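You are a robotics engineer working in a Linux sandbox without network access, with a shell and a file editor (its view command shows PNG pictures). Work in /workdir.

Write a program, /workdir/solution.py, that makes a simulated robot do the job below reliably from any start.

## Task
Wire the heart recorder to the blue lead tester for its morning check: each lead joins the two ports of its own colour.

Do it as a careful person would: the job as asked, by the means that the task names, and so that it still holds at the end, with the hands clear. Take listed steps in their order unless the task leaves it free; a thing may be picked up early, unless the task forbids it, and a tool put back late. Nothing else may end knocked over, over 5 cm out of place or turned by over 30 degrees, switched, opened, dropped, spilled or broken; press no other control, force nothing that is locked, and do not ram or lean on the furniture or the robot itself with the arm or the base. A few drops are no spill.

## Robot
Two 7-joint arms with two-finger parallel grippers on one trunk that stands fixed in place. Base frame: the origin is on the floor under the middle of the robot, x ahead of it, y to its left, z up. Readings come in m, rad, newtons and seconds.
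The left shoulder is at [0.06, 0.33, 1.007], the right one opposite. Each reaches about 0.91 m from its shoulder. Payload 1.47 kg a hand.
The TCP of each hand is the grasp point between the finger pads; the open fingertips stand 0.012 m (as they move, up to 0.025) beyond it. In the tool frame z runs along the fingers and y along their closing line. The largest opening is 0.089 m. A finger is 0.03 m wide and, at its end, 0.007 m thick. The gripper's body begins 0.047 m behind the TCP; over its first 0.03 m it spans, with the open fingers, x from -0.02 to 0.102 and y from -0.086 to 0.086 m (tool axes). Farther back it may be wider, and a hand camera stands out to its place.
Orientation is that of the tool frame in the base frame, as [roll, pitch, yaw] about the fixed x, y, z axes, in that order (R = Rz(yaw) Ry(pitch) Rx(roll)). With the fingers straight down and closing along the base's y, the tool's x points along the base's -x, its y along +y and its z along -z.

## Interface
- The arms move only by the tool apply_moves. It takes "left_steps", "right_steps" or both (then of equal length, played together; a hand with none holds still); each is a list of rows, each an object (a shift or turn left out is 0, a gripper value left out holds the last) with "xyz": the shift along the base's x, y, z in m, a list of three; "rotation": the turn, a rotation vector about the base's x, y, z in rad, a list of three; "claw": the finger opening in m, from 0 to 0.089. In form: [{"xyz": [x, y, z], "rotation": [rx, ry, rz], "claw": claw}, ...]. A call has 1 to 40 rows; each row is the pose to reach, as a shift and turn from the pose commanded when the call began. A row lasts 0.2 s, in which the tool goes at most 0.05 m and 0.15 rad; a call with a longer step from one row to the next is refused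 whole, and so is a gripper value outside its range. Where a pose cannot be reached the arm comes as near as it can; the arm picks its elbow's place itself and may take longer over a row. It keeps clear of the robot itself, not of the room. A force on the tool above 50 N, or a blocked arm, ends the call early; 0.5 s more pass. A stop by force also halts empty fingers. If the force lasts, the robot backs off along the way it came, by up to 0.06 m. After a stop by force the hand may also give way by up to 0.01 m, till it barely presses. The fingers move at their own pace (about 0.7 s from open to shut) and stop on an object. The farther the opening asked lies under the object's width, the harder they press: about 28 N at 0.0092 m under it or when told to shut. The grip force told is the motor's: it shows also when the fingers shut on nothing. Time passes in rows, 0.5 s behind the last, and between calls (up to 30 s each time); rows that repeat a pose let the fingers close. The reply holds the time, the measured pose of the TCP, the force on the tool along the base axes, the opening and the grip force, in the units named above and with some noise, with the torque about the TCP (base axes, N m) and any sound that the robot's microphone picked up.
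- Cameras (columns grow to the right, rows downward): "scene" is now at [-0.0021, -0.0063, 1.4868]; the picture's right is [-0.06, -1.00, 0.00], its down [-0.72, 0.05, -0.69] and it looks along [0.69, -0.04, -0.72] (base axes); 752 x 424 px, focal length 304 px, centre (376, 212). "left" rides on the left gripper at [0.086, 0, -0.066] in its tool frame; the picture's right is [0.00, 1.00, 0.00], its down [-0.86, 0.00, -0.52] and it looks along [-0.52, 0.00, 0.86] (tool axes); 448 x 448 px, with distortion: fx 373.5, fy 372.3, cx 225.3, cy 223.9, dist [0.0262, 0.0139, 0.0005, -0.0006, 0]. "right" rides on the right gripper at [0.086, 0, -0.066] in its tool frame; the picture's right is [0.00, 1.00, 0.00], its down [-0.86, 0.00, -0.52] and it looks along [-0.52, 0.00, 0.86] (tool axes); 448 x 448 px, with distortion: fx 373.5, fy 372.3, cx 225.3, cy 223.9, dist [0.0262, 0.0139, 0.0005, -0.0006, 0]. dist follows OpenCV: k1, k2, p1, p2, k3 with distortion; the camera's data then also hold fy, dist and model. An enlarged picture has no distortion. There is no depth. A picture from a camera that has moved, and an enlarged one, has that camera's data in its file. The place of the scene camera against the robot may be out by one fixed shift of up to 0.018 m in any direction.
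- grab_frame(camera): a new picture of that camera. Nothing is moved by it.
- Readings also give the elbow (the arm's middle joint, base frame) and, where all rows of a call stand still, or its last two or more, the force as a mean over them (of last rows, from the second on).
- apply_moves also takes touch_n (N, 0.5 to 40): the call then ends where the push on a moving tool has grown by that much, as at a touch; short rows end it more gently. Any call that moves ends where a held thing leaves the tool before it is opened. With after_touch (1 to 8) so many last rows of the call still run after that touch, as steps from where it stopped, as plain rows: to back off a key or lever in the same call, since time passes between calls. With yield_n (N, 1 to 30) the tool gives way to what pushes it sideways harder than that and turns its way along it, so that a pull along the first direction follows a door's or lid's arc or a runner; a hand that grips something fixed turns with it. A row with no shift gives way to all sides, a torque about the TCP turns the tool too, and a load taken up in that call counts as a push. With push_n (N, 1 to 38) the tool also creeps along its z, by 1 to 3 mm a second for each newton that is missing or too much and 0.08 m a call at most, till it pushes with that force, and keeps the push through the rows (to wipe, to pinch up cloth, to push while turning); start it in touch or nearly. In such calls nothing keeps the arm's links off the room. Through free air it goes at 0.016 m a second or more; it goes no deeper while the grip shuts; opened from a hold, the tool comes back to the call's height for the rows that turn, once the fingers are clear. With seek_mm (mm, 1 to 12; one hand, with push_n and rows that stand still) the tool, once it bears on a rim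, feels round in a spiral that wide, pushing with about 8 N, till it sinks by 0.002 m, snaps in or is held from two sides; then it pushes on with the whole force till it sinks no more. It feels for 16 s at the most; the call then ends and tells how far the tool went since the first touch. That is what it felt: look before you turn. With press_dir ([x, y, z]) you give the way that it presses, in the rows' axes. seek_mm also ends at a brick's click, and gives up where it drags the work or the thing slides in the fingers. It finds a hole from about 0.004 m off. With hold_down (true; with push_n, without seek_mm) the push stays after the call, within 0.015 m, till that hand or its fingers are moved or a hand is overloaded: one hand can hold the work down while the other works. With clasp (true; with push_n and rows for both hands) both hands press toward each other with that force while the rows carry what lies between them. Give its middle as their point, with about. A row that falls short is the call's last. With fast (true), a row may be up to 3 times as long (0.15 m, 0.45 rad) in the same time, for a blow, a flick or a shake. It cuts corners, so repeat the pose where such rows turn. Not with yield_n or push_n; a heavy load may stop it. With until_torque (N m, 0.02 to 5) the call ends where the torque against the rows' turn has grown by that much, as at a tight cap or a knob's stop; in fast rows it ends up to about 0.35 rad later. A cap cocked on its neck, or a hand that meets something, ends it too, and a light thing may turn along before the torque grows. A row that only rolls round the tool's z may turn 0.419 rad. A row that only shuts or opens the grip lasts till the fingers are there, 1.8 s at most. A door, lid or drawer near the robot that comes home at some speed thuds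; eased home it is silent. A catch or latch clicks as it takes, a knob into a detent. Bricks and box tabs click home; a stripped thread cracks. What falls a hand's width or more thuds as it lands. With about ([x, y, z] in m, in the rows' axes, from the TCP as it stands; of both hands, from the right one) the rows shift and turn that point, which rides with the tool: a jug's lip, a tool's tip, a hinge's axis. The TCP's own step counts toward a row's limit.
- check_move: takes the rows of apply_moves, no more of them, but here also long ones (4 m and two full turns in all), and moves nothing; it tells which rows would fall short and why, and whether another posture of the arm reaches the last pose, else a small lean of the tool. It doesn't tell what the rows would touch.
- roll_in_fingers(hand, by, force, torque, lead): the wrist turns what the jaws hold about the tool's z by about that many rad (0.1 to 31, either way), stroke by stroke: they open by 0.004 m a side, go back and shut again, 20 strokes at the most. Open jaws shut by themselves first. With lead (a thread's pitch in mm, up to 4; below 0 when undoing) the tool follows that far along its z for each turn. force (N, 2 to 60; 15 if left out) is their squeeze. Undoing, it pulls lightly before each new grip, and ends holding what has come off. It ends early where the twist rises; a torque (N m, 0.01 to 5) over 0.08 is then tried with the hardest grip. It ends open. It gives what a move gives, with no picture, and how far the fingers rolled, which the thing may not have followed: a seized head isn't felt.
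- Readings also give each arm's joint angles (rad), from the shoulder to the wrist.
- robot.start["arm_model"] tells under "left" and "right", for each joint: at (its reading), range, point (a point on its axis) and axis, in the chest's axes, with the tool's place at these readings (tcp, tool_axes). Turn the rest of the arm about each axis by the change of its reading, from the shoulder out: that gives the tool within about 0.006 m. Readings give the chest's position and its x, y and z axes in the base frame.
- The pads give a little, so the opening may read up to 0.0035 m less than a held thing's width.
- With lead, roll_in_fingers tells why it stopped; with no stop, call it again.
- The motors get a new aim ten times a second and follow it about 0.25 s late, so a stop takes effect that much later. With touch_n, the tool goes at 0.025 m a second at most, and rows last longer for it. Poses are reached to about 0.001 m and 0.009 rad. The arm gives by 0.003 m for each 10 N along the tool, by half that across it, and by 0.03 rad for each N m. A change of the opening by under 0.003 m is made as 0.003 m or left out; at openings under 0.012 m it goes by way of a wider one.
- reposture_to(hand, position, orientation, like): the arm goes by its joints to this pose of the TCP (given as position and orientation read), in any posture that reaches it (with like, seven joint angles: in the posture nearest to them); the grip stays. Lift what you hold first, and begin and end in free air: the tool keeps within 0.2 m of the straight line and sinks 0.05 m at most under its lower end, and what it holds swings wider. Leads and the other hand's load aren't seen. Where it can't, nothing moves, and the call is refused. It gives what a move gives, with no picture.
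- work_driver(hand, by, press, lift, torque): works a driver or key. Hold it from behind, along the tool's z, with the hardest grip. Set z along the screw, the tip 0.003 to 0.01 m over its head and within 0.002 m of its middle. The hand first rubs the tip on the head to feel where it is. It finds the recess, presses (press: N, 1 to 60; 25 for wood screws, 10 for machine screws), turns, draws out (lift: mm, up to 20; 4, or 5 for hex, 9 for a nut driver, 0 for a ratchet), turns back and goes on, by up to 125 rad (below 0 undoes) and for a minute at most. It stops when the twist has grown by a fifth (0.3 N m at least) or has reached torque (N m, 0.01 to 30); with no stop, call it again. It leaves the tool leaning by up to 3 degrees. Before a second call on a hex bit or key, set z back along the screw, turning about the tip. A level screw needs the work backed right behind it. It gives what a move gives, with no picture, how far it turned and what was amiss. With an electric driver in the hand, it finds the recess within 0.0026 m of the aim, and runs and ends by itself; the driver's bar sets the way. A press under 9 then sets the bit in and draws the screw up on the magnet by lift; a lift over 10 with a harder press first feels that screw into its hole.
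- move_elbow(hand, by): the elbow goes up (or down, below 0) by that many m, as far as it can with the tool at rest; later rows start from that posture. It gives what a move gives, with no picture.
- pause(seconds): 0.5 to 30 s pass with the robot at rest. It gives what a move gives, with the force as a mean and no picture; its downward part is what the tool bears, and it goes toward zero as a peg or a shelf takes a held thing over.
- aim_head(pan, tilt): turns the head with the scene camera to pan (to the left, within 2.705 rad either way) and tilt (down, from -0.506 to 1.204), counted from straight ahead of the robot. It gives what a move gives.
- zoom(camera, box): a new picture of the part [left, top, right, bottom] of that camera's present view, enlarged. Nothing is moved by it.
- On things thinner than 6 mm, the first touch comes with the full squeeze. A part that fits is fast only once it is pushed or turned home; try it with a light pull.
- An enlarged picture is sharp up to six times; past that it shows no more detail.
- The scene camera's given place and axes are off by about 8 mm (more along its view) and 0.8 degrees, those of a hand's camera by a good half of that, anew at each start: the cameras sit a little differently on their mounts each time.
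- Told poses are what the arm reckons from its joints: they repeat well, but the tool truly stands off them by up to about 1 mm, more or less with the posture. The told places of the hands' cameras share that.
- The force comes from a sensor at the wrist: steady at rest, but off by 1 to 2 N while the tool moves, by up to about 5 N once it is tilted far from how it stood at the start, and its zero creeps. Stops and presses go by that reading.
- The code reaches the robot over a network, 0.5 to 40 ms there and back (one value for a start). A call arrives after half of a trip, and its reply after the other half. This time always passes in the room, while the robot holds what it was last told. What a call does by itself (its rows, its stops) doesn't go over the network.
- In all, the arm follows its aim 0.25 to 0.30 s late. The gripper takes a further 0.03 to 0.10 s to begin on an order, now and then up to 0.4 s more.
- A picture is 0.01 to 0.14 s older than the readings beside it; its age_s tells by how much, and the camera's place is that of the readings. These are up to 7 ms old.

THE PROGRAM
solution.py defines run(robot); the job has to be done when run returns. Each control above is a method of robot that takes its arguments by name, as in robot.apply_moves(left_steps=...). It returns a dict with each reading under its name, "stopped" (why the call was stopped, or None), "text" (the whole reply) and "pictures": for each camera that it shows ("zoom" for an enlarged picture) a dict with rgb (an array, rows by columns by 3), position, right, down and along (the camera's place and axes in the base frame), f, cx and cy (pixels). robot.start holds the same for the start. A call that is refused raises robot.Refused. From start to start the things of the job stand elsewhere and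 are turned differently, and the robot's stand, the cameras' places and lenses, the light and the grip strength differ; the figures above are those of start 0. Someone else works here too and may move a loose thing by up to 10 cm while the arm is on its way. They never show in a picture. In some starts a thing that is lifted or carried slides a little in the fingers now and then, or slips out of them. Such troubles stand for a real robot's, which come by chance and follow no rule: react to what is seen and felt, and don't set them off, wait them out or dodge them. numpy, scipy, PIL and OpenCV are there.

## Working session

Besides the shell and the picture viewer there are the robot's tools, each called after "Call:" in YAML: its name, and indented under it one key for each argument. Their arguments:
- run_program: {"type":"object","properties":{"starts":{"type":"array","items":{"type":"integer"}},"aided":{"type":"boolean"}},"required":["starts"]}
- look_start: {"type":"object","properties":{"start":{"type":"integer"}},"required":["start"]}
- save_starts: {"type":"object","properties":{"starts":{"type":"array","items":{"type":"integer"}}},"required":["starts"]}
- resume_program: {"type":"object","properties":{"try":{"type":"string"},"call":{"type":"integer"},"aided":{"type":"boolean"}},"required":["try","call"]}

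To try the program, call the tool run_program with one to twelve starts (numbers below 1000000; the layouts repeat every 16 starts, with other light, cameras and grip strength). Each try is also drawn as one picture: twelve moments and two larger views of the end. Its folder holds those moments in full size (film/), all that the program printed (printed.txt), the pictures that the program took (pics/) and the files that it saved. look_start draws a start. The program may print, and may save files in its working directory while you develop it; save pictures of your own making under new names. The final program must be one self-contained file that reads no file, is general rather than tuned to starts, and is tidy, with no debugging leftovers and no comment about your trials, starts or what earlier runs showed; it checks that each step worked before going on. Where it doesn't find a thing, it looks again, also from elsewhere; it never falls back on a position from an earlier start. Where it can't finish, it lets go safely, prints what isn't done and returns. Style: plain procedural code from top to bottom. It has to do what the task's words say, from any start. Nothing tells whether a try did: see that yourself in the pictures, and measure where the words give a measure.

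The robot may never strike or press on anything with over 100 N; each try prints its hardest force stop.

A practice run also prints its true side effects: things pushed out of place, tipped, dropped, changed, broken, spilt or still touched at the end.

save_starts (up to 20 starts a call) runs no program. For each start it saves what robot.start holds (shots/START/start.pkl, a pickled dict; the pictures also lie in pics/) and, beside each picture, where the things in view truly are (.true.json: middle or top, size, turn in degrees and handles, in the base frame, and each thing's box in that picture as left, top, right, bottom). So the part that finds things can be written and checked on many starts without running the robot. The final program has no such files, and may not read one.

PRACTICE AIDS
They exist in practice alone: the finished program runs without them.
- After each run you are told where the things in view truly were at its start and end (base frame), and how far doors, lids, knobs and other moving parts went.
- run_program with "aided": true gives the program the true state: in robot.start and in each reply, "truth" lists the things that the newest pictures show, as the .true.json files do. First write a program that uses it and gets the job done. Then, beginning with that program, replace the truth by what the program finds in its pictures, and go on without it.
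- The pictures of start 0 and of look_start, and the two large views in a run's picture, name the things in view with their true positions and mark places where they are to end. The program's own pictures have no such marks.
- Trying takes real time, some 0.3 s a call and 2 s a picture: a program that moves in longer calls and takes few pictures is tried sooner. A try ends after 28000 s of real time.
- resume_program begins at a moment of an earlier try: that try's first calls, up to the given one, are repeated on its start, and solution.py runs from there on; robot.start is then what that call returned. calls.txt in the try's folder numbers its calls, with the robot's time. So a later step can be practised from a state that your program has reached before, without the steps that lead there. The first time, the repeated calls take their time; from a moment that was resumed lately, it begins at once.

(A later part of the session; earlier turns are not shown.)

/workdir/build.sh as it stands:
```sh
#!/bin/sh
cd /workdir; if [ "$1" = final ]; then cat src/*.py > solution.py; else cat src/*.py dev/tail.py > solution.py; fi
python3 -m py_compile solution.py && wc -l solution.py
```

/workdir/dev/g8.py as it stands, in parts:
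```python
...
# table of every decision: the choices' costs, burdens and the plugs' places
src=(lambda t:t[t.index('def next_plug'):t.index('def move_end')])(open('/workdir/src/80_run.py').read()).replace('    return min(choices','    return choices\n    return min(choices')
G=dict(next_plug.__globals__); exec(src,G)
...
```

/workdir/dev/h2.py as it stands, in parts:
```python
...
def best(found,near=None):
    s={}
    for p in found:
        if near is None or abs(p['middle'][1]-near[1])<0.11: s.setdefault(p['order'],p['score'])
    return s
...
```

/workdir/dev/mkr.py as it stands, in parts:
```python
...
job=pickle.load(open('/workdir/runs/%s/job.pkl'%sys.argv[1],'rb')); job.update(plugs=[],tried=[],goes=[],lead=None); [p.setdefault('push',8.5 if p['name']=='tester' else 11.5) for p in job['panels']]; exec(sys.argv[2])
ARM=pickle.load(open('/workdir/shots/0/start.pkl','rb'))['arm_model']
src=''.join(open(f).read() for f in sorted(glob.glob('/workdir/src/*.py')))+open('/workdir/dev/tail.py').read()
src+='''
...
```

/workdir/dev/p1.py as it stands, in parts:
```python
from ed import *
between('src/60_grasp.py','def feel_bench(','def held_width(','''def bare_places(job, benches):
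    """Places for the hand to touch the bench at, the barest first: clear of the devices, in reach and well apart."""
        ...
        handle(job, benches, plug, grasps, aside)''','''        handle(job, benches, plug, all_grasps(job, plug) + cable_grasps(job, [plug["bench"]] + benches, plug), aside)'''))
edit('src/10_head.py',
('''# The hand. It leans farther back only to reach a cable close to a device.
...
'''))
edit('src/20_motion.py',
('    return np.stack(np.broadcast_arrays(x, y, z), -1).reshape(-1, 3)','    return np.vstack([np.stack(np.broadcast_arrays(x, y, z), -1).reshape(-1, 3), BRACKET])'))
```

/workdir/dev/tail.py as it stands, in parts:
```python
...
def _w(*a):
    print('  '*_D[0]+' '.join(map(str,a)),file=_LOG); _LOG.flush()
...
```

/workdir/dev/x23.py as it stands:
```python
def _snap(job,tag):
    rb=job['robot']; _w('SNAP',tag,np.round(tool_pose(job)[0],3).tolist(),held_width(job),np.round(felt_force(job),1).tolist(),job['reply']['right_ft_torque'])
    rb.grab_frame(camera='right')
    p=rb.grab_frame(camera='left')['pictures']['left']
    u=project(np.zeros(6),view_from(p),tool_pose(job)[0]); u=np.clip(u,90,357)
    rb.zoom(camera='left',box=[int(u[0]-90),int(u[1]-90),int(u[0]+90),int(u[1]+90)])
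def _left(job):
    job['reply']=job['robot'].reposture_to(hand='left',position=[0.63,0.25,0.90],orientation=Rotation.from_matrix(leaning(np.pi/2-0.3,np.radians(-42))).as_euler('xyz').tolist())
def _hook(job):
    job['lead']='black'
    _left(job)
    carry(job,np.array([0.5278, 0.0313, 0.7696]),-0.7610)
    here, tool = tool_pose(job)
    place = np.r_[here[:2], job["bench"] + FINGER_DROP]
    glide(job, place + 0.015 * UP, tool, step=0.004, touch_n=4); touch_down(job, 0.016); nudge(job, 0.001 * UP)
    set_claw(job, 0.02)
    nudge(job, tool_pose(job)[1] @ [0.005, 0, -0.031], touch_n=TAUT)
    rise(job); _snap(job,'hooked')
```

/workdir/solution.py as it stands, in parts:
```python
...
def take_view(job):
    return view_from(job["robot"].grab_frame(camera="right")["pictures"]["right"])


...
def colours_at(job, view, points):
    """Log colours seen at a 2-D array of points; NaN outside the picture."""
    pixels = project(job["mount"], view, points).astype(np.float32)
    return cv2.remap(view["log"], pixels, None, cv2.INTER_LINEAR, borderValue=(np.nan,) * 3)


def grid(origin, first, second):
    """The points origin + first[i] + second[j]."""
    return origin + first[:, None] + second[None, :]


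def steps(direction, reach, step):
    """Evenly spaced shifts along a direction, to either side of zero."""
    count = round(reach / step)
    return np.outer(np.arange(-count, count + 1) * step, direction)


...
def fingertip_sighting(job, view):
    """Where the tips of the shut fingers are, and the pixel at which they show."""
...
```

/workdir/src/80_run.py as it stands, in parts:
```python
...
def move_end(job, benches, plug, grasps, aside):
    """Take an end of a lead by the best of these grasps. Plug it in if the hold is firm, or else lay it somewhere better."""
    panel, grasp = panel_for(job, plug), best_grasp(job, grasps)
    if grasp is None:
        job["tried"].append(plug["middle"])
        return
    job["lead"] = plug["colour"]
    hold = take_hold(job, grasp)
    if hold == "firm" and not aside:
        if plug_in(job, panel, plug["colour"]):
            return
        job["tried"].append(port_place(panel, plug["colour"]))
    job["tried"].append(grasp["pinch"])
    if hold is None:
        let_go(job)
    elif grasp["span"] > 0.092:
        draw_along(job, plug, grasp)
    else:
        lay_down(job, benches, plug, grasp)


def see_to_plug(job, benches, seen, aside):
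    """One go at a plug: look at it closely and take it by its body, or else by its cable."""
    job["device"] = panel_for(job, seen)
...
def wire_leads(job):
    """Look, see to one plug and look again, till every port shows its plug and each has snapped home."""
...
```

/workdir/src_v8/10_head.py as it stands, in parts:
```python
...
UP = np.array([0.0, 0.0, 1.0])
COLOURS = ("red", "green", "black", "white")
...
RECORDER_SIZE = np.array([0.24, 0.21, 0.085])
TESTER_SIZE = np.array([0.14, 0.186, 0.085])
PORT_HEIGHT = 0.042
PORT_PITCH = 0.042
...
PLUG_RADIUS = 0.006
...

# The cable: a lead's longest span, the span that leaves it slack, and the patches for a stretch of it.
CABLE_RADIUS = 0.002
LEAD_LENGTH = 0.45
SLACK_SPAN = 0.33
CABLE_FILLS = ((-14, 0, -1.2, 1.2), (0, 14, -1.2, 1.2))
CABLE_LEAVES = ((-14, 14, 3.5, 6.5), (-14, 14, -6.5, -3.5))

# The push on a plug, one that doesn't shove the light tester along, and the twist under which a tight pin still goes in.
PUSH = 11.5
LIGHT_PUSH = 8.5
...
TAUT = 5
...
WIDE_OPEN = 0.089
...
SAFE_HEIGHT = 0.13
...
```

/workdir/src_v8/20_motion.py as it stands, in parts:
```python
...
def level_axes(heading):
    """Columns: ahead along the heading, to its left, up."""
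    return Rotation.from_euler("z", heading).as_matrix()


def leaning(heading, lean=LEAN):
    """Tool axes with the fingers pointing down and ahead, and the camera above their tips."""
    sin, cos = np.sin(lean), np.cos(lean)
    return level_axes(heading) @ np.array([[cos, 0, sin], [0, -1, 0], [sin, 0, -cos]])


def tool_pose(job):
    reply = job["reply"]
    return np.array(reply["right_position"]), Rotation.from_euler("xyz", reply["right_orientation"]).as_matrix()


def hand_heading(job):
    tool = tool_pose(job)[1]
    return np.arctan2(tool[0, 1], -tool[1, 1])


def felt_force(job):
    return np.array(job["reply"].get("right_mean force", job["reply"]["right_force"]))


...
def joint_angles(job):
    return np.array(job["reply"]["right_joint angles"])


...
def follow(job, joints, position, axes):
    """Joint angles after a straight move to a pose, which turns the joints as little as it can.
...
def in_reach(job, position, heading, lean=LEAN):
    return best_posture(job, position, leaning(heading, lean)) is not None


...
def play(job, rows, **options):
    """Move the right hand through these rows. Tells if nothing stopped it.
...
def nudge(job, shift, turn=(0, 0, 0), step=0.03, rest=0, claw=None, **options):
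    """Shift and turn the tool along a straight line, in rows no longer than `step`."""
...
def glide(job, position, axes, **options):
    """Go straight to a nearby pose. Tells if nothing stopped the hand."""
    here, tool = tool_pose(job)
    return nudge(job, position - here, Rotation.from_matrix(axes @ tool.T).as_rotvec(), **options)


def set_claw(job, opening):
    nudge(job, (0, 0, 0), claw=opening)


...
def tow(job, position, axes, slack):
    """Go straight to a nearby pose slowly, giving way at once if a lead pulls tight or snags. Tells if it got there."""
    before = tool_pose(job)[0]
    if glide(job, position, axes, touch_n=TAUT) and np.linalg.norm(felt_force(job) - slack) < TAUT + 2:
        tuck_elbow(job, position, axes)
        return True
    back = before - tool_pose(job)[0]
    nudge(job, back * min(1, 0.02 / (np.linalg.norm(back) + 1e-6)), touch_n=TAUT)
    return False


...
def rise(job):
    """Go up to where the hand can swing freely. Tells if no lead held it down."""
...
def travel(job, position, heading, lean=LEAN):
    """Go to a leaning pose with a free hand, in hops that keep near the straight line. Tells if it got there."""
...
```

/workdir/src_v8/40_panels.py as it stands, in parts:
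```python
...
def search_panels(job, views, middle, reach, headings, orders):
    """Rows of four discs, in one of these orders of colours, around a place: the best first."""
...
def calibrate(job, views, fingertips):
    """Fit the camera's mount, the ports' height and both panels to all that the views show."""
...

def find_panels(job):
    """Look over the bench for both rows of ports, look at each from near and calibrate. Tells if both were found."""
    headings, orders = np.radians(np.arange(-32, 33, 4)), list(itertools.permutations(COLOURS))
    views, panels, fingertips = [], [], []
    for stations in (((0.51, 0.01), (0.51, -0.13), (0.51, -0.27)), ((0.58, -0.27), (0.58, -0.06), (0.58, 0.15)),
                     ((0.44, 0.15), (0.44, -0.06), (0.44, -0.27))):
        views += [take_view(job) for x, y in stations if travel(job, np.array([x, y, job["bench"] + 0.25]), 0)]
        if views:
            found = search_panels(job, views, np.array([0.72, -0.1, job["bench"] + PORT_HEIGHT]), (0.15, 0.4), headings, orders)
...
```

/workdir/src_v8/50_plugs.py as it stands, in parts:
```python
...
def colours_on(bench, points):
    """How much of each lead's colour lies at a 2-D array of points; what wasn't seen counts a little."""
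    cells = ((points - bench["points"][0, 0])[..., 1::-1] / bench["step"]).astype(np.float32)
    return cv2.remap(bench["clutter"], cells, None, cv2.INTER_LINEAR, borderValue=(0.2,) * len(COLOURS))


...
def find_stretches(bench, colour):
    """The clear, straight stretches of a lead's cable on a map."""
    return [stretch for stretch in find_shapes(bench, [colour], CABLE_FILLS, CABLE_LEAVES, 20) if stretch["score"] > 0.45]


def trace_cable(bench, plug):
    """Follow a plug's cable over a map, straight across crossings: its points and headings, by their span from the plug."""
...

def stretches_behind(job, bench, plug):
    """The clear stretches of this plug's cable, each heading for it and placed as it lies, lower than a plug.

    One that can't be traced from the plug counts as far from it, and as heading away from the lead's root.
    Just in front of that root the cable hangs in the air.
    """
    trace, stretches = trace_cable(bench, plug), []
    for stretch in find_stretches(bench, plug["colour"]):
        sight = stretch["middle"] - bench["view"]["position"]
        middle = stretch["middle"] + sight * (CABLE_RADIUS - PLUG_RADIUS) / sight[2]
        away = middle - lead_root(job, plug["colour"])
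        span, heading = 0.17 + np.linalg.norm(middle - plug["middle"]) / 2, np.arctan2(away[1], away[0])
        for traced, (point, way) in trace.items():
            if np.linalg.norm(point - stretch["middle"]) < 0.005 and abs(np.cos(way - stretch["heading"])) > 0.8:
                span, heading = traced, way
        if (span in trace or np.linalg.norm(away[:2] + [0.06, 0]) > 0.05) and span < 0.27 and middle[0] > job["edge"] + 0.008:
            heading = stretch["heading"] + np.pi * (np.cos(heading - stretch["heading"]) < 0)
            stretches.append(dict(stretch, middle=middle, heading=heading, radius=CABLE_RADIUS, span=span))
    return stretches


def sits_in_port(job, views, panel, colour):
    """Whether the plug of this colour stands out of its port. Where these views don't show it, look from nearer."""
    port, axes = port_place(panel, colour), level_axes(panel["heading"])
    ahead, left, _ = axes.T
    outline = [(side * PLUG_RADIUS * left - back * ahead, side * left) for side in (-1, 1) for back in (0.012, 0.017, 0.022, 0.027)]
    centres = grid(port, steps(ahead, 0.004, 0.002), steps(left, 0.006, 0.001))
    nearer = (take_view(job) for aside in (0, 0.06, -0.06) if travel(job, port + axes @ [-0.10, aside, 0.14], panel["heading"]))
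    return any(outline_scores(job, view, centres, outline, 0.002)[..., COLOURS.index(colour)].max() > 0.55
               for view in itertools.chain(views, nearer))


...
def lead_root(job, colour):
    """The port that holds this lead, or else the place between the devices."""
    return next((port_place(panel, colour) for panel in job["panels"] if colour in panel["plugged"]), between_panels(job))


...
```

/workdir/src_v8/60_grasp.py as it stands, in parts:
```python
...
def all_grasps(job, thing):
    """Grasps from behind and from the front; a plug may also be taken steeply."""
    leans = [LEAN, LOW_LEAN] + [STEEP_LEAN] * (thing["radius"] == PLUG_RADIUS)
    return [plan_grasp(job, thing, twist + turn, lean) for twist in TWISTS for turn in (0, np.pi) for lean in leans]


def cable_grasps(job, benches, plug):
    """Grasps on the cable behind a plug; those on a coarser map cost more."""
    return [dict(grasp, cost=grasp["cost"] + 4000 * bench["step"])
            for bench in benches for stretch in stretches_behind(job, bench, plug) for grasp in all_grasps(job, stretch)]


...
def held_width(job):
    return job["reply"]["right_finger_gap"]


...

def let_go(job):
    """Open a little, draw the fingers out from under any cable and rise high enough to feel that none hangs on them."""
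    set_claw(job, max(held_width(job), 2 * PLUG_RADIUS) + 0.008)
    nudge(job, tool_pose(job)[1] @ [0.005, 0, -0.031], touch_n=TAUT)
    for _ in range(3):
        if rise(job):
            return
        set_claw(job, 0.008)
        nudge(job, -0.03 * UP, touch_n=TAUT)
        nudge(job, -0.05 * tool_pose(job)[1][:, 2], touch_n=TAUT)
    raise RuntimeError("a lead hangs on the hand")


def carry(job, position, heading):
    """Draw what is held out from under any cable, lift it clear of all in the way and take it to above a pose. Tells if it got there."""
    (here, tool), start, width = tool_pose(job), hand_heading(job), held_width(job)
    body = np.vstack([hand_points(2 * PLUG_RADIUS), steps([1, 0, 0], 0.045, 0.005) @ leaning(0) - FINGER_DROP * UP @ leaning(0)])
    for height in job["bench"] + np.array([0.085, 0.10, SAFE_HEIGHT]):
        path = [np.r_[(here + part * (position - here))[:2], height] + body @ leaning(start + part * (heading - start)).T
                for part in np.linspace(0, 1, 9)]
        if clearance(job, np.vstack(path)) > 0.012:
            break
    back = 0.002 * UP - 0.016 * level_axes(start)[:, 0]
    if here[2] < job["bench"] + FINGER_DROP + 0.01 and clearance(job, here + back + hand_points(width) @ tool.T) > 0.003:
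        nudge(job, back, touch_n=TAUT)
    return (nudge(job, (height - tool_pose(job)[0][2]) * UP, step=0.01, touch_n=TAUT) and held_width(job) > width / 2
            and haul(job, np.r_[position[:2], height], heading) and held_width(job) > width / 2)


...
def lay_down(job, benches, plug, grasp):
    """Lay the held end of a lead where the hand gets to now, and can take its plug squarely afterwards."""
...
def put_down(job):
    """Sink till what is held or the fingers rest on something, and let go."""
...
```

```bash
cd /workdir && cp -r src src_v9 && cat > dev/ed2.py <<'EOF'
def sub(f,a,b):
    p='/workdir/src/'+f; t=open(p).read(); assert t.count(a)==1,(f,a,t.count(a)); open(p,'w').write(t.replace(a,b))
EOF
cd dev && cat > /tmp/e.py <<'EOF'
import sys; sys.path.insert(0,'/workdir/dev')
from ed2 import sub
t=open('/workdir/src/40_panels.py').read()
t=t[:t.index('def find_panels')]+'''def blueness(job, view, panel):
    """How blue the device's rim is above its ports."""
    rim = grid(panel["middle"] + 0.040 * UP, steps(UP, 0.003, 0.001), steps(level_axes(panel["heading"])[:, 1], 0.08, 0.002))
    return np.nanmedian(colours_at(job, view, rim) @ [-1, 0, 1])


def find_panels(job):
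    """Look over the bench for both rows of ports, look at each from near and calibrate. Tells if both were found.

    The rows are read a second time with the calibrated camera, which tells a white disc from a pale corner.
    """
    headings, orders = np.radians(np.arange(-32, 33, 4)), list(itertools.permutations(COLOURS))
    views, panels, fingertips = [], [], []
    for stations in (((0.51, 0.01), (0.51, -0.13), (0.51, -0.27)), ((0.58, -0.27), (0.58, -0.06), (0.58, 0.15)),
                     ((0.44, 0.15), (0.44, -0.06), (0.44, -0.27))):
        views += [take_view(job) for x, y in stations if travel(job, np.array([x, y, job["bench"] + 0.25]), 0)]
        if views:
            found = search_panels(job, views, np.array([0.72, -0.1, job["bench"] + PORT_HEIGHT]), (0.15, 0.4), headings, orders)
            panels = [found[0], next(panel for panel in found if abs(panel["middle"][1] - found[0]["middle"][1]) > 0.16)]
            if panels[1]["score"] > 0.55:
                break
    else:
        return False
    job["panels"] = sorted(panels, key=lambda panel: -panel["middle"][1])
    job["right bound"] = min(job["right bound"], job["panels"][1]["middle"][1] - 1.5 * PORT_PITCH - 0.13)
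    set_claw(job, 0)
    for panel in job["panels"]:
        for shift in ((-0.14, 0, 0.10), (-0.17, 0, 0.15), (-0.14, 0.05, 0.15)):
            if travel(job, panel["middle"] + level_axes(panel["heading"]) @ shift, panel["heading"]):
                break
        views.append(take_view(job))
        fingertips.append(fingertip_sighting(job, views[-1]))
    near = list(zip(views[-2:], job["panels"]))
    for least in (0.5, 0.6):
        for view, panel in near:
            panel.update(search_panels(job, [view], panel["middle"], (0.11, 0.11), headings, orders)[0], plugged={})
        if min(panel["score"] for panel in job["panels"]) < least:
            return False
        calibrate(job, views, fingertips)
    (_, recorder), (_, tester) = sorted(near, key=lambda pair: blueness(job, *pair))
    recorder.update(name="recorder", size=RECORDER_SIZE, push=PUSH)
    tester.update(name="tester", size=TESTER_SIZE, push=LIGHT_PUSH)
    return True
'''
open('/workdir/src/40_panels.py','w').write(t)

sub('10_head.py','''# The cable: a lead's longest span, the span that leaves it slack, and the patches for a stretch of it.
CABLE_RADIUS = 0.002
LEAD_LENGTH = 0.45
SLACK_SPAN = 0.33
''','''# The cable: a lead's longest span, the span that leaves it slack, and the patches for a stretch of it.
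CABLE_RADIUS = 0.002
LEAD_LENGTH = 0.45
SLACK_SPAN = 0.33
''')
sub('10_head.py','''CABLE_LEAVES = ((-14, 14, 3.5, 6.5), (-14, 14, -6.5, -3.5))
''','''CABLE_LEAVES = ((-14, 14, 3.5, 6.5), (-14, 14, -6.5, -3.5))
# A cable that hangs higher over the bench than this would pass behind the pads and catch in the fingers' links.
HIGHEST_PINCH = 0.033
''')

t=open('/workdir/src/50_plugs.py').read()
a=t.index('def stretches_behind'); b=t.index('def sits_in_port')
t=t[:a]+'''def on_sight_line(bench, points, height):
    """Where the lines of sight of a map's picture through these points come to a height."""
    eye = bench["view"]["position"]
    return eye + (points - eye) * (eye[2] - height) / (eye[2] - points[..., 2:])


def place_stretch(job, benches, stretch):
    """Where a stretch of cable really is, lying or in the air: the place on its line of sight that all maps agree on best."""
    heights = np.arange(CABLE_RADIUS, 0.07, 0.002)
    line = stretch["middle"] + steps(level_axes(stretch["heading"])[:, 0], 0.006, 0.002)
    points = on_sight_line(stretch["bench"], line, job["bench"] + heights[:, None, None])
    shares = np.mean([colours_on(bench, on_sight_line(bench, points, job["bench"] + PLUG_RADIUS)) for bench in benches], axis=(0, 2))
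    return points[np.argmax(shares[:, COLOURS.index(stretch["colour"])] - 2 * heights)].mean(0)


def stretches_behind(job, benches, bench, plug):
    """The clear stretches of this plug's cable on one of the maps that the fingers can pinch, each heading for the plug.

    One that can't be traced from the plug counts as far from it, and as heading away from the lead's root.
    Just in front of that root there is nothing to gain.
    """
    trace, stretches = trace_cable(bench, plug), []
    for stretch in find_stretches(bench, plug["colour"]):
        middle = place_stretch(job, benches, stretch)
        away = middle - lead_root(job, plug["colour"])
        span, heading = 0.17 + np.linalg.norm(middle - plug["middle"]) / 2, np.arctan2(away[1], away[0])
        for traced, (point, way) in trace.items():
            if np.linalg.norm(point - stretch["middle"]) < 0.005 and abs(np.cos(way - stretch["heading"])) > 0.8:
                span, heading = traced, way
        if ((span in trace or np.linalg.norm(away[:2] + [0.06, 0]) > 0.05) and span < 0.27
                and middle[0] > job["edge"] + 0.008 and middle[2] < job["bench"] + HIGHEST_PINCH):
            heading = stretch["heading"] + np.pi * (np.cos(heading - stretch["heading"]) < 0)
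            stretches.append(dict(stretch, middle=middle, heading=heading, radius=CABLE_RADIUS, span=span))
    return stretches


'''+t[b:]
open('/workdir/src/50_plugs.py','w').write(t)
sub('60_grasp.py','''            for bench in benches for stretch in stretches_behind(job, bench, plug) for grasp in all_grasps(job, stretch)]''',
'''            for bench in benches for stretch in stretches_behind(job, benches, bench, plug) for grasp in all_grasps(job, stretch)]''')

sub('20_motion.py','''    if glide(job, position, axes, touch_n=TAUT) and np.linalg.norm(felt_force(job) - slack) < TAUT + 2:
''','''    arrived = glide(job, position, axes, touch_n=TAUT)
    job["pull"] = felt_force(job) - slack
    if arrived and np.linalg.norm(job["pull"]) < TAUT + 2:
''')
t=open('/workdir/src/60_grasp.py').read()
a=t.index('def let_go'); b=t.index('def carry')
t=t[:a]+'''def shake_off(job):
    """Let a cable that has caught in the fingers slide off: open wide, point down as far as the arm can, and shake."""
    (here, tool), heading = tool_pose(job), hand_heading(job)
    set_claw(job, WIDE_OPEN)
    for lean in np.radians([0, 10, 20, 30]):
        if in_reach(job, here, heading, lean) and follow(job, joint_angles(job), here, leaning(heading, lean)) is not None:
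            glide(job, here, leaning(heading, lean), touch_n=TAUT)
            break
    play(job, [{"xyz": (side * 0.015 * tool[:, 1]).tolist()} for side in (1, -1, 1, -1, 0)])
    glide(job, here, tool, touch_n=TAUT)


def let_go(job):
    """Open a little, draw the fingers out from under any cable and rise. If a lead holds the hand down, slacken it and shake it off."""
    set_claw(job, max(held_width(job), 2 * PLUG_RADIUS) + 0.008)
    nudge(job, tool_pose(job)[1] @ [0.005, 0, -0.031], touch_n=TAUT)
    for _ in range(5):
        if rise(job):
            return
        here, tool = tool_pose(job)
        slacker = here + 0.06 * job["pull"] / max(np.linalg.norm(job["pull"]), 1)
        if glide(job, np.r_[slacker[:2], job["bench"] + SAFE_HEIGHT], tool, touch_n=TAUT):
            shake_off(job)
    raise RuntimeError("a lead hangs on the hand")


'''+t[b:]
open('/workdir/src/60_grasp.py','w').write(t)
sub('80_run.py','''    else:
        lay_down(job, benches, plug, grasp)
''','''    else:
        lay_down(job, benches, plug, grasp)
    if grasp["radius"] == CABLE_RADIUS:
        shake_off(job)
''')
EOF
python3 /tmp/e.py && cat >> tail.py <<'EOF'
_so=shake_off
def shake_off(job):
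    j=joint_angles(job); job['_h']=[]; _so(job); _w('shake_off #%d'%_N[0],j.round(2).tolist(),joint_angles(job).round(2).tolist(),*job.pop('_h'))
EOF
cp x23.py x25.py; cat >> x25.py <<'EOF'
def experiment(job):
    job['lead']='black'
    carry(job,np.array([0.5278, 0.0313, 0.7696]),-0.7610); put_down(job); take_view(job); shake_off(job); take_view(job)
    wire_leads(job)
EOF
python3 mkr.py 043_start9008 "pass" x25.py && python3 -m py_compile ../solution.py
```

```text
(no output)
```

Call:
resume_program:
  try: "043_start9008"
  call: 428

```text
start 9008: the program ran to its end; ended at 1505 s after 359 calls; force stops 0; side effects: none; picture: runs/046_start9008/film.png
truly, at the start (base frame, m): green lead middle [0.546, -0.152, 0.742]; green plug middle [0.564, 0.043, 0.746], turned -119.0 degrees; green plug middle [0.529, -0.347, 0.746], turned 0.0 degrees; white lead middle [0.585, -0.051, 0.743]; white plug middle [0.576, 0.14, 0.746], turned -2.0 degrees; white plug middle [0.581, -0.241, 0.746], turned -10.0 degrees; red lead middle [0.638, -0.152, 0.743]; red plug middle [0.624, 0.042, 0.746], turned -4.0 degrees; red plug middle [0.654, -0.345, 0.746], turned 76.0 degrees; black lead middle [0.642, -0.077, 0.743]; black plug middle [0.637, 0.119, 0.746], turned 14.0 degrees; black plug middle [0.654, -0.272, 0.746], turned -23.0 degrees; lead tester middle [0.759, -0.194, 0.782], turned -94.0 degrees; round tape measure middle [0.6, 0.23, 0.749], turned -90.0 degrees
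truly, at the end (base frame, m): green lead middle [0.596, -0.122, 0.762]; green plug middle [0.684, 0.007, 0.782], turned -85.0 degrees; green plug middle [0.673, -0.25, 0.782], turned -101.0 degrees; white lead middle [0.6, -0.043, 0.762]; white plug middle [0.682, 0.091, 0.781], turned 21.0 degrees; white plug middle [0.679, -0.167, 0.782], turned 90.0 degrees; red lead middle [0.589, -0.111, 0.763]; red plug middle [0.676, -0.209, 0.782], turned 88.0 degrees; black lead middle [0.601, -0.004, 0.766]; black plug middle [0.682, -0.125, 0.782], turned -96.0 degrees; lead tester middle [0.76, -0.194, 0.783], turned -94.0 degrees; small ward tablet middle [0.645, 0.405, 0.802], turned -180.0 degrees
Done: each lead joins the two ports of its colour.
```

```bash
cd /workdir/dev; grep -v '^ *pic\|press\|twist\|refit\|survey\|joints' ../runs/046_start9008/log.txt | cut -c1-250 | head -150
```

```text
> carry [0.5278, 0.0313, 0.7696] -0.7610 #0 t=861.1
  haul [0.5278, 0.0313, 0.8409] -0.7610 F0 [0.1, -0.1, -0.1] |  ho0.175 dj0.14 F[0.2, -0.3, -0.1]
< carry True
> put_down #3 t=869.2
  = touch_down None
  > let_go #6 t=876.4
    !! RISE stopped F0 [0.8, -1.1, 0.1] |  ho0.174 dj0.11 F[3.4, -3.1, -2.0] | STOP ho0.165 dj0.14 F[2.2, -2.2, -1.3]
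    shake_off #16 [1.09, 0.58, -0.33, 1.67, -0.63, 1.01, 1.94] [1.09, 0.58, -0.32, 1.68, -0.64, 1.01, 1.94] |  ho0.082 dj0.16 F[0.5, 0.3, 0.0] |  ho0.158 dj0.01 F[0.0, 0.1, 0.1]
    rise F0 [0.0, 0.1, 0.1] |  ho0.140 dj0.23 F[0.2, -0.4, 0.1]
  < let_go None
< put_down None
shake_off #23 [1.26, 0.53, -0.54, 1.64, -0.5, 1.07, 1.8] [1.24, 0.53, -0.52, 1.64, -0.51, 1.07, 1.8] |  ho0.092 dj0.06 F[0.4, -0.1, -0.1] |  ho0.153 dj0.04 F[0.1, -0.1, 0.0]
= loose_plugs [{colour:black, middle:[0.5304, 0.0077, 0.7469], heading:-1.1240, score:0.7971, radius:0.0060}, {colour:green, middle:[0.5585, 0.0452, 0.7469], heading:1.3607, score:0.6832, radius:0.0060}, {colour:white, middle:[0.5778, 0.1396, 0.7469]
= next_plug [{colour:black, middle:[0.5304, 0.0077, 0.7469], heading:-1.1240, score:0.7971, radius:0.0060}, True]
> see_to_plug #31 t=911.8
  > look_closely {colour:black, middle:[0.5304, 0.0077, 0.7469], heading:-1.1240, score:0.7971, radius:0.0060} #31 t=911.8
    rise F0 [0.0, 0.3, 0.2]
    !! high hop 2 True [0.5152, 0.0393, 0.8719]
  < look_closely {colour:black, middle:[0.5291, 0.0075, 0.7469], heading:-1.1244, score:0.6981, radius:0.0060}
  > take_hold {position:[0.5243, 0.0176, 0.7696], heading:-1.1244, lean:0.6981, opening:0.0190, pinch:[0.5262, 0.0135, 0.7409], radius:0.0060, backwards:False, clutter:0.8141, cost:0.8141} #35 t=923.6
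    = touch_down 0.7411 d=0.0002
  < take_hold firm
    hang 0.0236 gap 0.0125
  > lay_down #42 t=937.7
    > carry [0.6264, 0.062, 0.7696] 0.7251 #42 t=937.7
      haul [0.6264, 0.062, 0.8259] 0.7251 F0 [0.2, -0.1, -0.1] |  ho0.157 dj0.10 F[-0.1, -0.2, -0.2] |  ho0.119 dj0.39 F[-0.1, -0.1, -0.4] |  ho0.122 dj0.52 F[0.4, -0.1, -0.3] |  ho0.040 dj0.69 F[0.7, -0.4, -0.3]
    < carry True
    > put_down #51 t=953.2
      = touch_down None
      > let_go #54 t=959.5
        rise F0 [0.3, 0.0, -0.1] |  ho0.046 dj0.06 F[0.4, -0.2, 0.0] |  ho0.032 dj0.13 F[0.5, -0.1, 0.1]
      < let_go None
    < put_down None
  < lay_down None
< see_to_plug None
= loose_plugs [{colour:green, middle:[0.5585, 0.0452, 0.7469], heading:1.3605, score:0.6876, radius:0.0060}, {colour:black, middle:[0.6362, 0.0741, 0.7469], heading:0.0831, score:0.6807, radius:0.0060}, {colour:white, middle:[0.5777, 0.1404, 0.7469],
= next_plug [{colour:black, middle:[0.6362, 0.0741, 0.7469], heading:0.0831, score:0.6807, radius:0.0060}, False]
> see_to_plug #65 t=977.4
  > look_closely {colour:black, middle:[0.6362, 0.0741, 0.7469], heading:0.0831, score:0.6807, radius:0.0060} #65 t=977.4
  < look_closely {colour:black, middle:[0.6348, 0.0739, 0.7469], heading:0.0763, score:0.7676, radius:0.0060}
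  > take_hold {position:[0.6237, 0.0731, 0.7696], heading:0.0763, lean:0.6981, opening:0.0190, pinch:[0.6282, 0.0734, 0.7409], radius:0.0060, backwards:False, clutter:0.4449, cost:0.4449} #68 t=984.7
    = touch_down 0.7412 d=0.0003
  < take_hold firm
    hang 0.0235 gap 0.0125
  > plug_in #75 t=998.8
    > face_port #75 t=998.8
      > carry [0.6063, 0.0454, 0.8064] 0.0269 #75 t=998.8
        haul [0.6063, 0.0454, 0.8259] 0.0269 F0 [0.2, -0.1, -0.3] |  ho0.176 dj0.29 F[0.2, -0.1, 0.1]
      < carry True
    < face_port True
    > find_hole #83 t=1008.6
    < find_hole None
  < plug_in False
  > lay_down #101 t=1031.4
    > carry [0.6192, 0.052, 0.7696] 0.7249 #101 t=1031.4
      haul [0.6192, 0.052, 0.8259] 0.7249 F0 [0.3, 0.2, 0.0] |  ho0.108 dj0.85 F[0.0, 0.1, -0.1] |  ho0.048 dj0.29 F[0.2, 0.4, -0.1]
    < carry True
    > put_down #106 t=1038.1
      = touch_down None
      > let_go #109 t=1044.4
        rise F0 [0.5, -0.2, -0.2] |  ho0.033 dj0.19 F[0.3, -0.1, 0.1] |  ho0.024 dj0.11 F[0.4, -0.3, 0.3]
      < let_go None
    < put_down None
  < lay_down None
< see_to_plug None
= loose_plugs [{colour:black, middle:[0.6281, 0.0617, 0.7469], heading:0.1758, score:0.7014, radius:0.0060}, {colour:white, middle:[0.578, 0.1396, 0.7469], heading:1.5240, score:0.6959, radius:0.0060}, {colour:green, middle:[0.558, 0.044, 0.7469], he
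= next_plug [{colour:green, middle:[0.558, 0.044, 0.7469], heading:1.3613, score:0.6361, radius:0.0060}, False]
> see_to_plug #121 t=1062.9
  > look_closely {colour:green, middle:[0.558, 0.044, 0.7469], heading:1.3613, score:0.6361, radius:0.0060} #121 t=1062.9
    rise F0 [0.4, -0.3, 0.2]
    !! high hop 2 True [0.5507, 0.0098, 0.8719]
  < look_closely {colour:green, middle:[0.5586, 0.0463, 0.7469], heading:1.3650, score:0.6475, radius:0.0060}
  > take_hold {position:[0.5563, 0.0354, 0.7696], heading:1.3650, lean:0.6981, opening:0.0190, pinch:[0.5572, 0.0398, 0.7409], radius:0.0060, backwards:False, clutter:1.9779, cost:1.9779} #125 t=1074.9
    = touch_down 0.7477 d=0.0067
    !! #132 apply_moves [0.5575, 0.0361, 0.7803] [0.3, 0.5, 0.8] 0.0 stopped in row 1 (right hand): the held thing left the tool; the commanded pose is now the measured one ['stopped in row 1 (right hand): the held thing left the tool; the commanded 
  < take_hold None
    hang 0.0266 gap 0.0
  > let_go #132 t=1088.8
    rise F0 [0.3, 0.1, -0.1] |  ho-0.015 dj0.14 F[0.5, -0.1, -0.4] |  ho-0.015 dj0.21 F[0.6, 0.2, -0.2]
  < let_go None
< see_to_plug None
= loose_plugs [{colour:green, middle:[0.558, 0.0451, 0.7469], heading:1.3305, score:0.7411, radius:0.0060}, {colour:white, middle:[0.5776, 0.1403, 0.7469], heading:1.5096, score:0.7330, radius:0.0060}, {colour:black, middle:[0.6315, 0.0648, 0.7469], 
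= next_plug [{colour:green, middle:[0.558, 0.0451, 0.7469], heading:1.3305, score:0.7411, radius:0.0060}, False]
> see_to_plug #145 t=1108.4
  > look_closely {colour:green, middle:[0.558, 0.0451, 0.7469], heading:1.3305, score:0.7411, radius:0.0060} #145 t=1108.4
    rise F0 [0.4, -0.1, 0.3]
    !! high hop 2 True [0.5497, 0.0111, 0.8719]
  < look_closely {colour:green, middle:[0.5588, 0.0467, 0.7469], heading:1.3380, score:0.7512, radius:0.0060}
  > take_hold {position:[0.5562, 0.0359, 0.7696], heading:1.3380, lean:0.6981, opening:0.0190, pinch:[0.5572, 0.0403, 0.7409], radius:0.0060, backwards:False, clutter:1.3427, cost:16.3427} #149 t=1120.6
    = touch_down 0.7454 d=0.0045
  < take_hold loose
    hang 0.0234 gap 0.0119
  > lay_down #156 t=1134.5
    > carry [0.5841, 0.0199, 0.7696] 1.1612 #156 t=1134.5
      haul [0.5841, 0.0199, 0.8259] 1.1612 F0 [0.2, 0.4, -0.5] |  ho-0.002 dj0.02 F[0.4, 0.0, -0.4]
    < carry True
    > put_down #159 t=1140.2
      = touch_down 0.7461 d=0.0052
      > let_go #162 t=1146.2
        rise F0 [0.4, 0.2, -0.2] |  ho-0.014 dj0.11 F[0.2, 0.2, -0.1] |  ho-0.013 dj0.17 F[0.3, 0.1, -0.2]
      < let_go None
    < put_down None
  < lay_down None
< see_to_plug None
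= loose_plugs [{colour:black, middle:[0.6307, 0.0643, 0.7469], heading:0.1108, score:0.7058, radius:0.0060}, {colour:green, middle:[0.5899, 0.0288, 0.7469], heading:1.1181, score:0.6867, radius:0.0060}, {colour:white, middle:[0.5751, 0.1339, 0.7469],
= next_plug [{colour:green, middle:[0.5899, 0.0288, 0.7469], heading:1.1181, score:0.6867, radius:0.0060}, False]
> see_to_plug #175 t=1165.7
  > look_closely {colour:green, middle:[0.5899, 0.0288, 0.7469], heading:1.1181, score:0.6867, radius:0.0060} #175 t=1165.7
    rise F0 [0.5, 0.1, 0.2]
    !! high hop 2 True [0.5746, -0.0027, 0.8719]
  < look_closely {colour:green, middle:[0.5909, 0.0299, 0.7469], heading:1.1217, score:0.8907, radius:0.0060}
  > take_hold {position:[0.5861, 0.0199, 0.7696], heading:1.1217, lean:0.6981, opening:0.0190, pinch:[0.588, 0.0239, 0.7409], radius:0.0060, backwards:False, clutter:0.0340, cost:0.0340} #179 t=1178.0
    = touch_down 0.7404 d=-0.0005
  < take_hold firm
    hang 0.0234 gap 0.0125
  > plug_in #186 t=1192.2
    > face_port #186 t=1192.2
      > carry [0.6075, 0.0036, 0.8063] 0.0268 #186 t=1192.2
        haul [0.6075, 0.0036, 0.8259] 0.0268 F0 [0.6, 0.4, -0.3] |  ho0.029 dj1.03 F[0.5, 0.2, -0.2] |  ho0.120 dj0.70 F[0.5, -0.2, 0.0] |  ho0.247 dj1.54 F[0.5, -0.3, 0.2]
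      < carry True
    < face_port True
    > find_hole #198 t=1209.7
    < find_hole -0.0005
    regrip [0] [1.3, 2.3, -8.0] push 11.5
    > push_home #211 t=1226.2
      !! #220 apply_moves [0.6664, 0.0059, 0.7995] [-7.5, 0.0, -0.7] 0.0125 None ['heard: snap']
      > let_go #222 t=1246.7
        rise F0 [0.3, 0.1, 0.0] |  ho0.118 dj0.30 F[0.3, 0.0, 0.2] |  ho0.120 dj0.15 F[0.3, 0.1, 0.2]
      < let_go None
    < push_home None
  < plug_in True
< see_to_plug None
= loose_plugs [{colour:black, middle:[0.6307, 0.0641, 0.7469], heading:0.1072, score:0.6454, radius:0.0060}, {colour:white, middle:[0.5752, 0.1333, 0.7469], heading:1.3162, score:0.6401, radius:0.0060}]
= next_plug [{colour:black, middle:[0.6307, 0.0641, 0.7469], heading:0.1072, score:0.6454, radius:0.0060}, False]
> see_to_plug #235 t=1263.9
  > look_closely {colour:black, middle:[0.6307, 0.0641, 0.7469], heading:0.1072, score:0.6454, radius:0.0060} #235 t=1263.9
  < look_closely {colour:black, middle:[0.6296, 0.0643, 0.7469], heading:0.1110, score:0.7751, radius:0.0060}
  > take_hold {position:[0.6185, 0.063, 0.7696], heading:0.1110, lean:0.6981, opening:0.0190, pinch:[0.623, 0.0635, 0.7409], radius:0.0060, backwards:False, clutter:0.0195, cost:15.0195} #238 t=1270.3
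    = touch_down 0.7414 d=0.0004
  < take_hold firm
    hang 0.0232 gap 0.0125
  > plug_in #245 t=1284.5
    > face_port #245 t=1284.5
      > carry [0.6065, 0.0454, 0.8062] 0.0273 #245 t=1284.5
        haul [0.6065, 0.0454, 0.8259] 0.0273 F0 [0.3, 0.2, -0.6] |  ho0.184 dj0.40 F[0.4, 0.0, 0.0]
      < carry True
    < face_port True
    > find_hole #253 t=1294.3
    < find_hole 0.0002
    regrip [0] [2.2, -0.7, -7.6] push 11.5
```

```bash
cd /workdir && ./build.sh
```

```text
1576 solution.py
```

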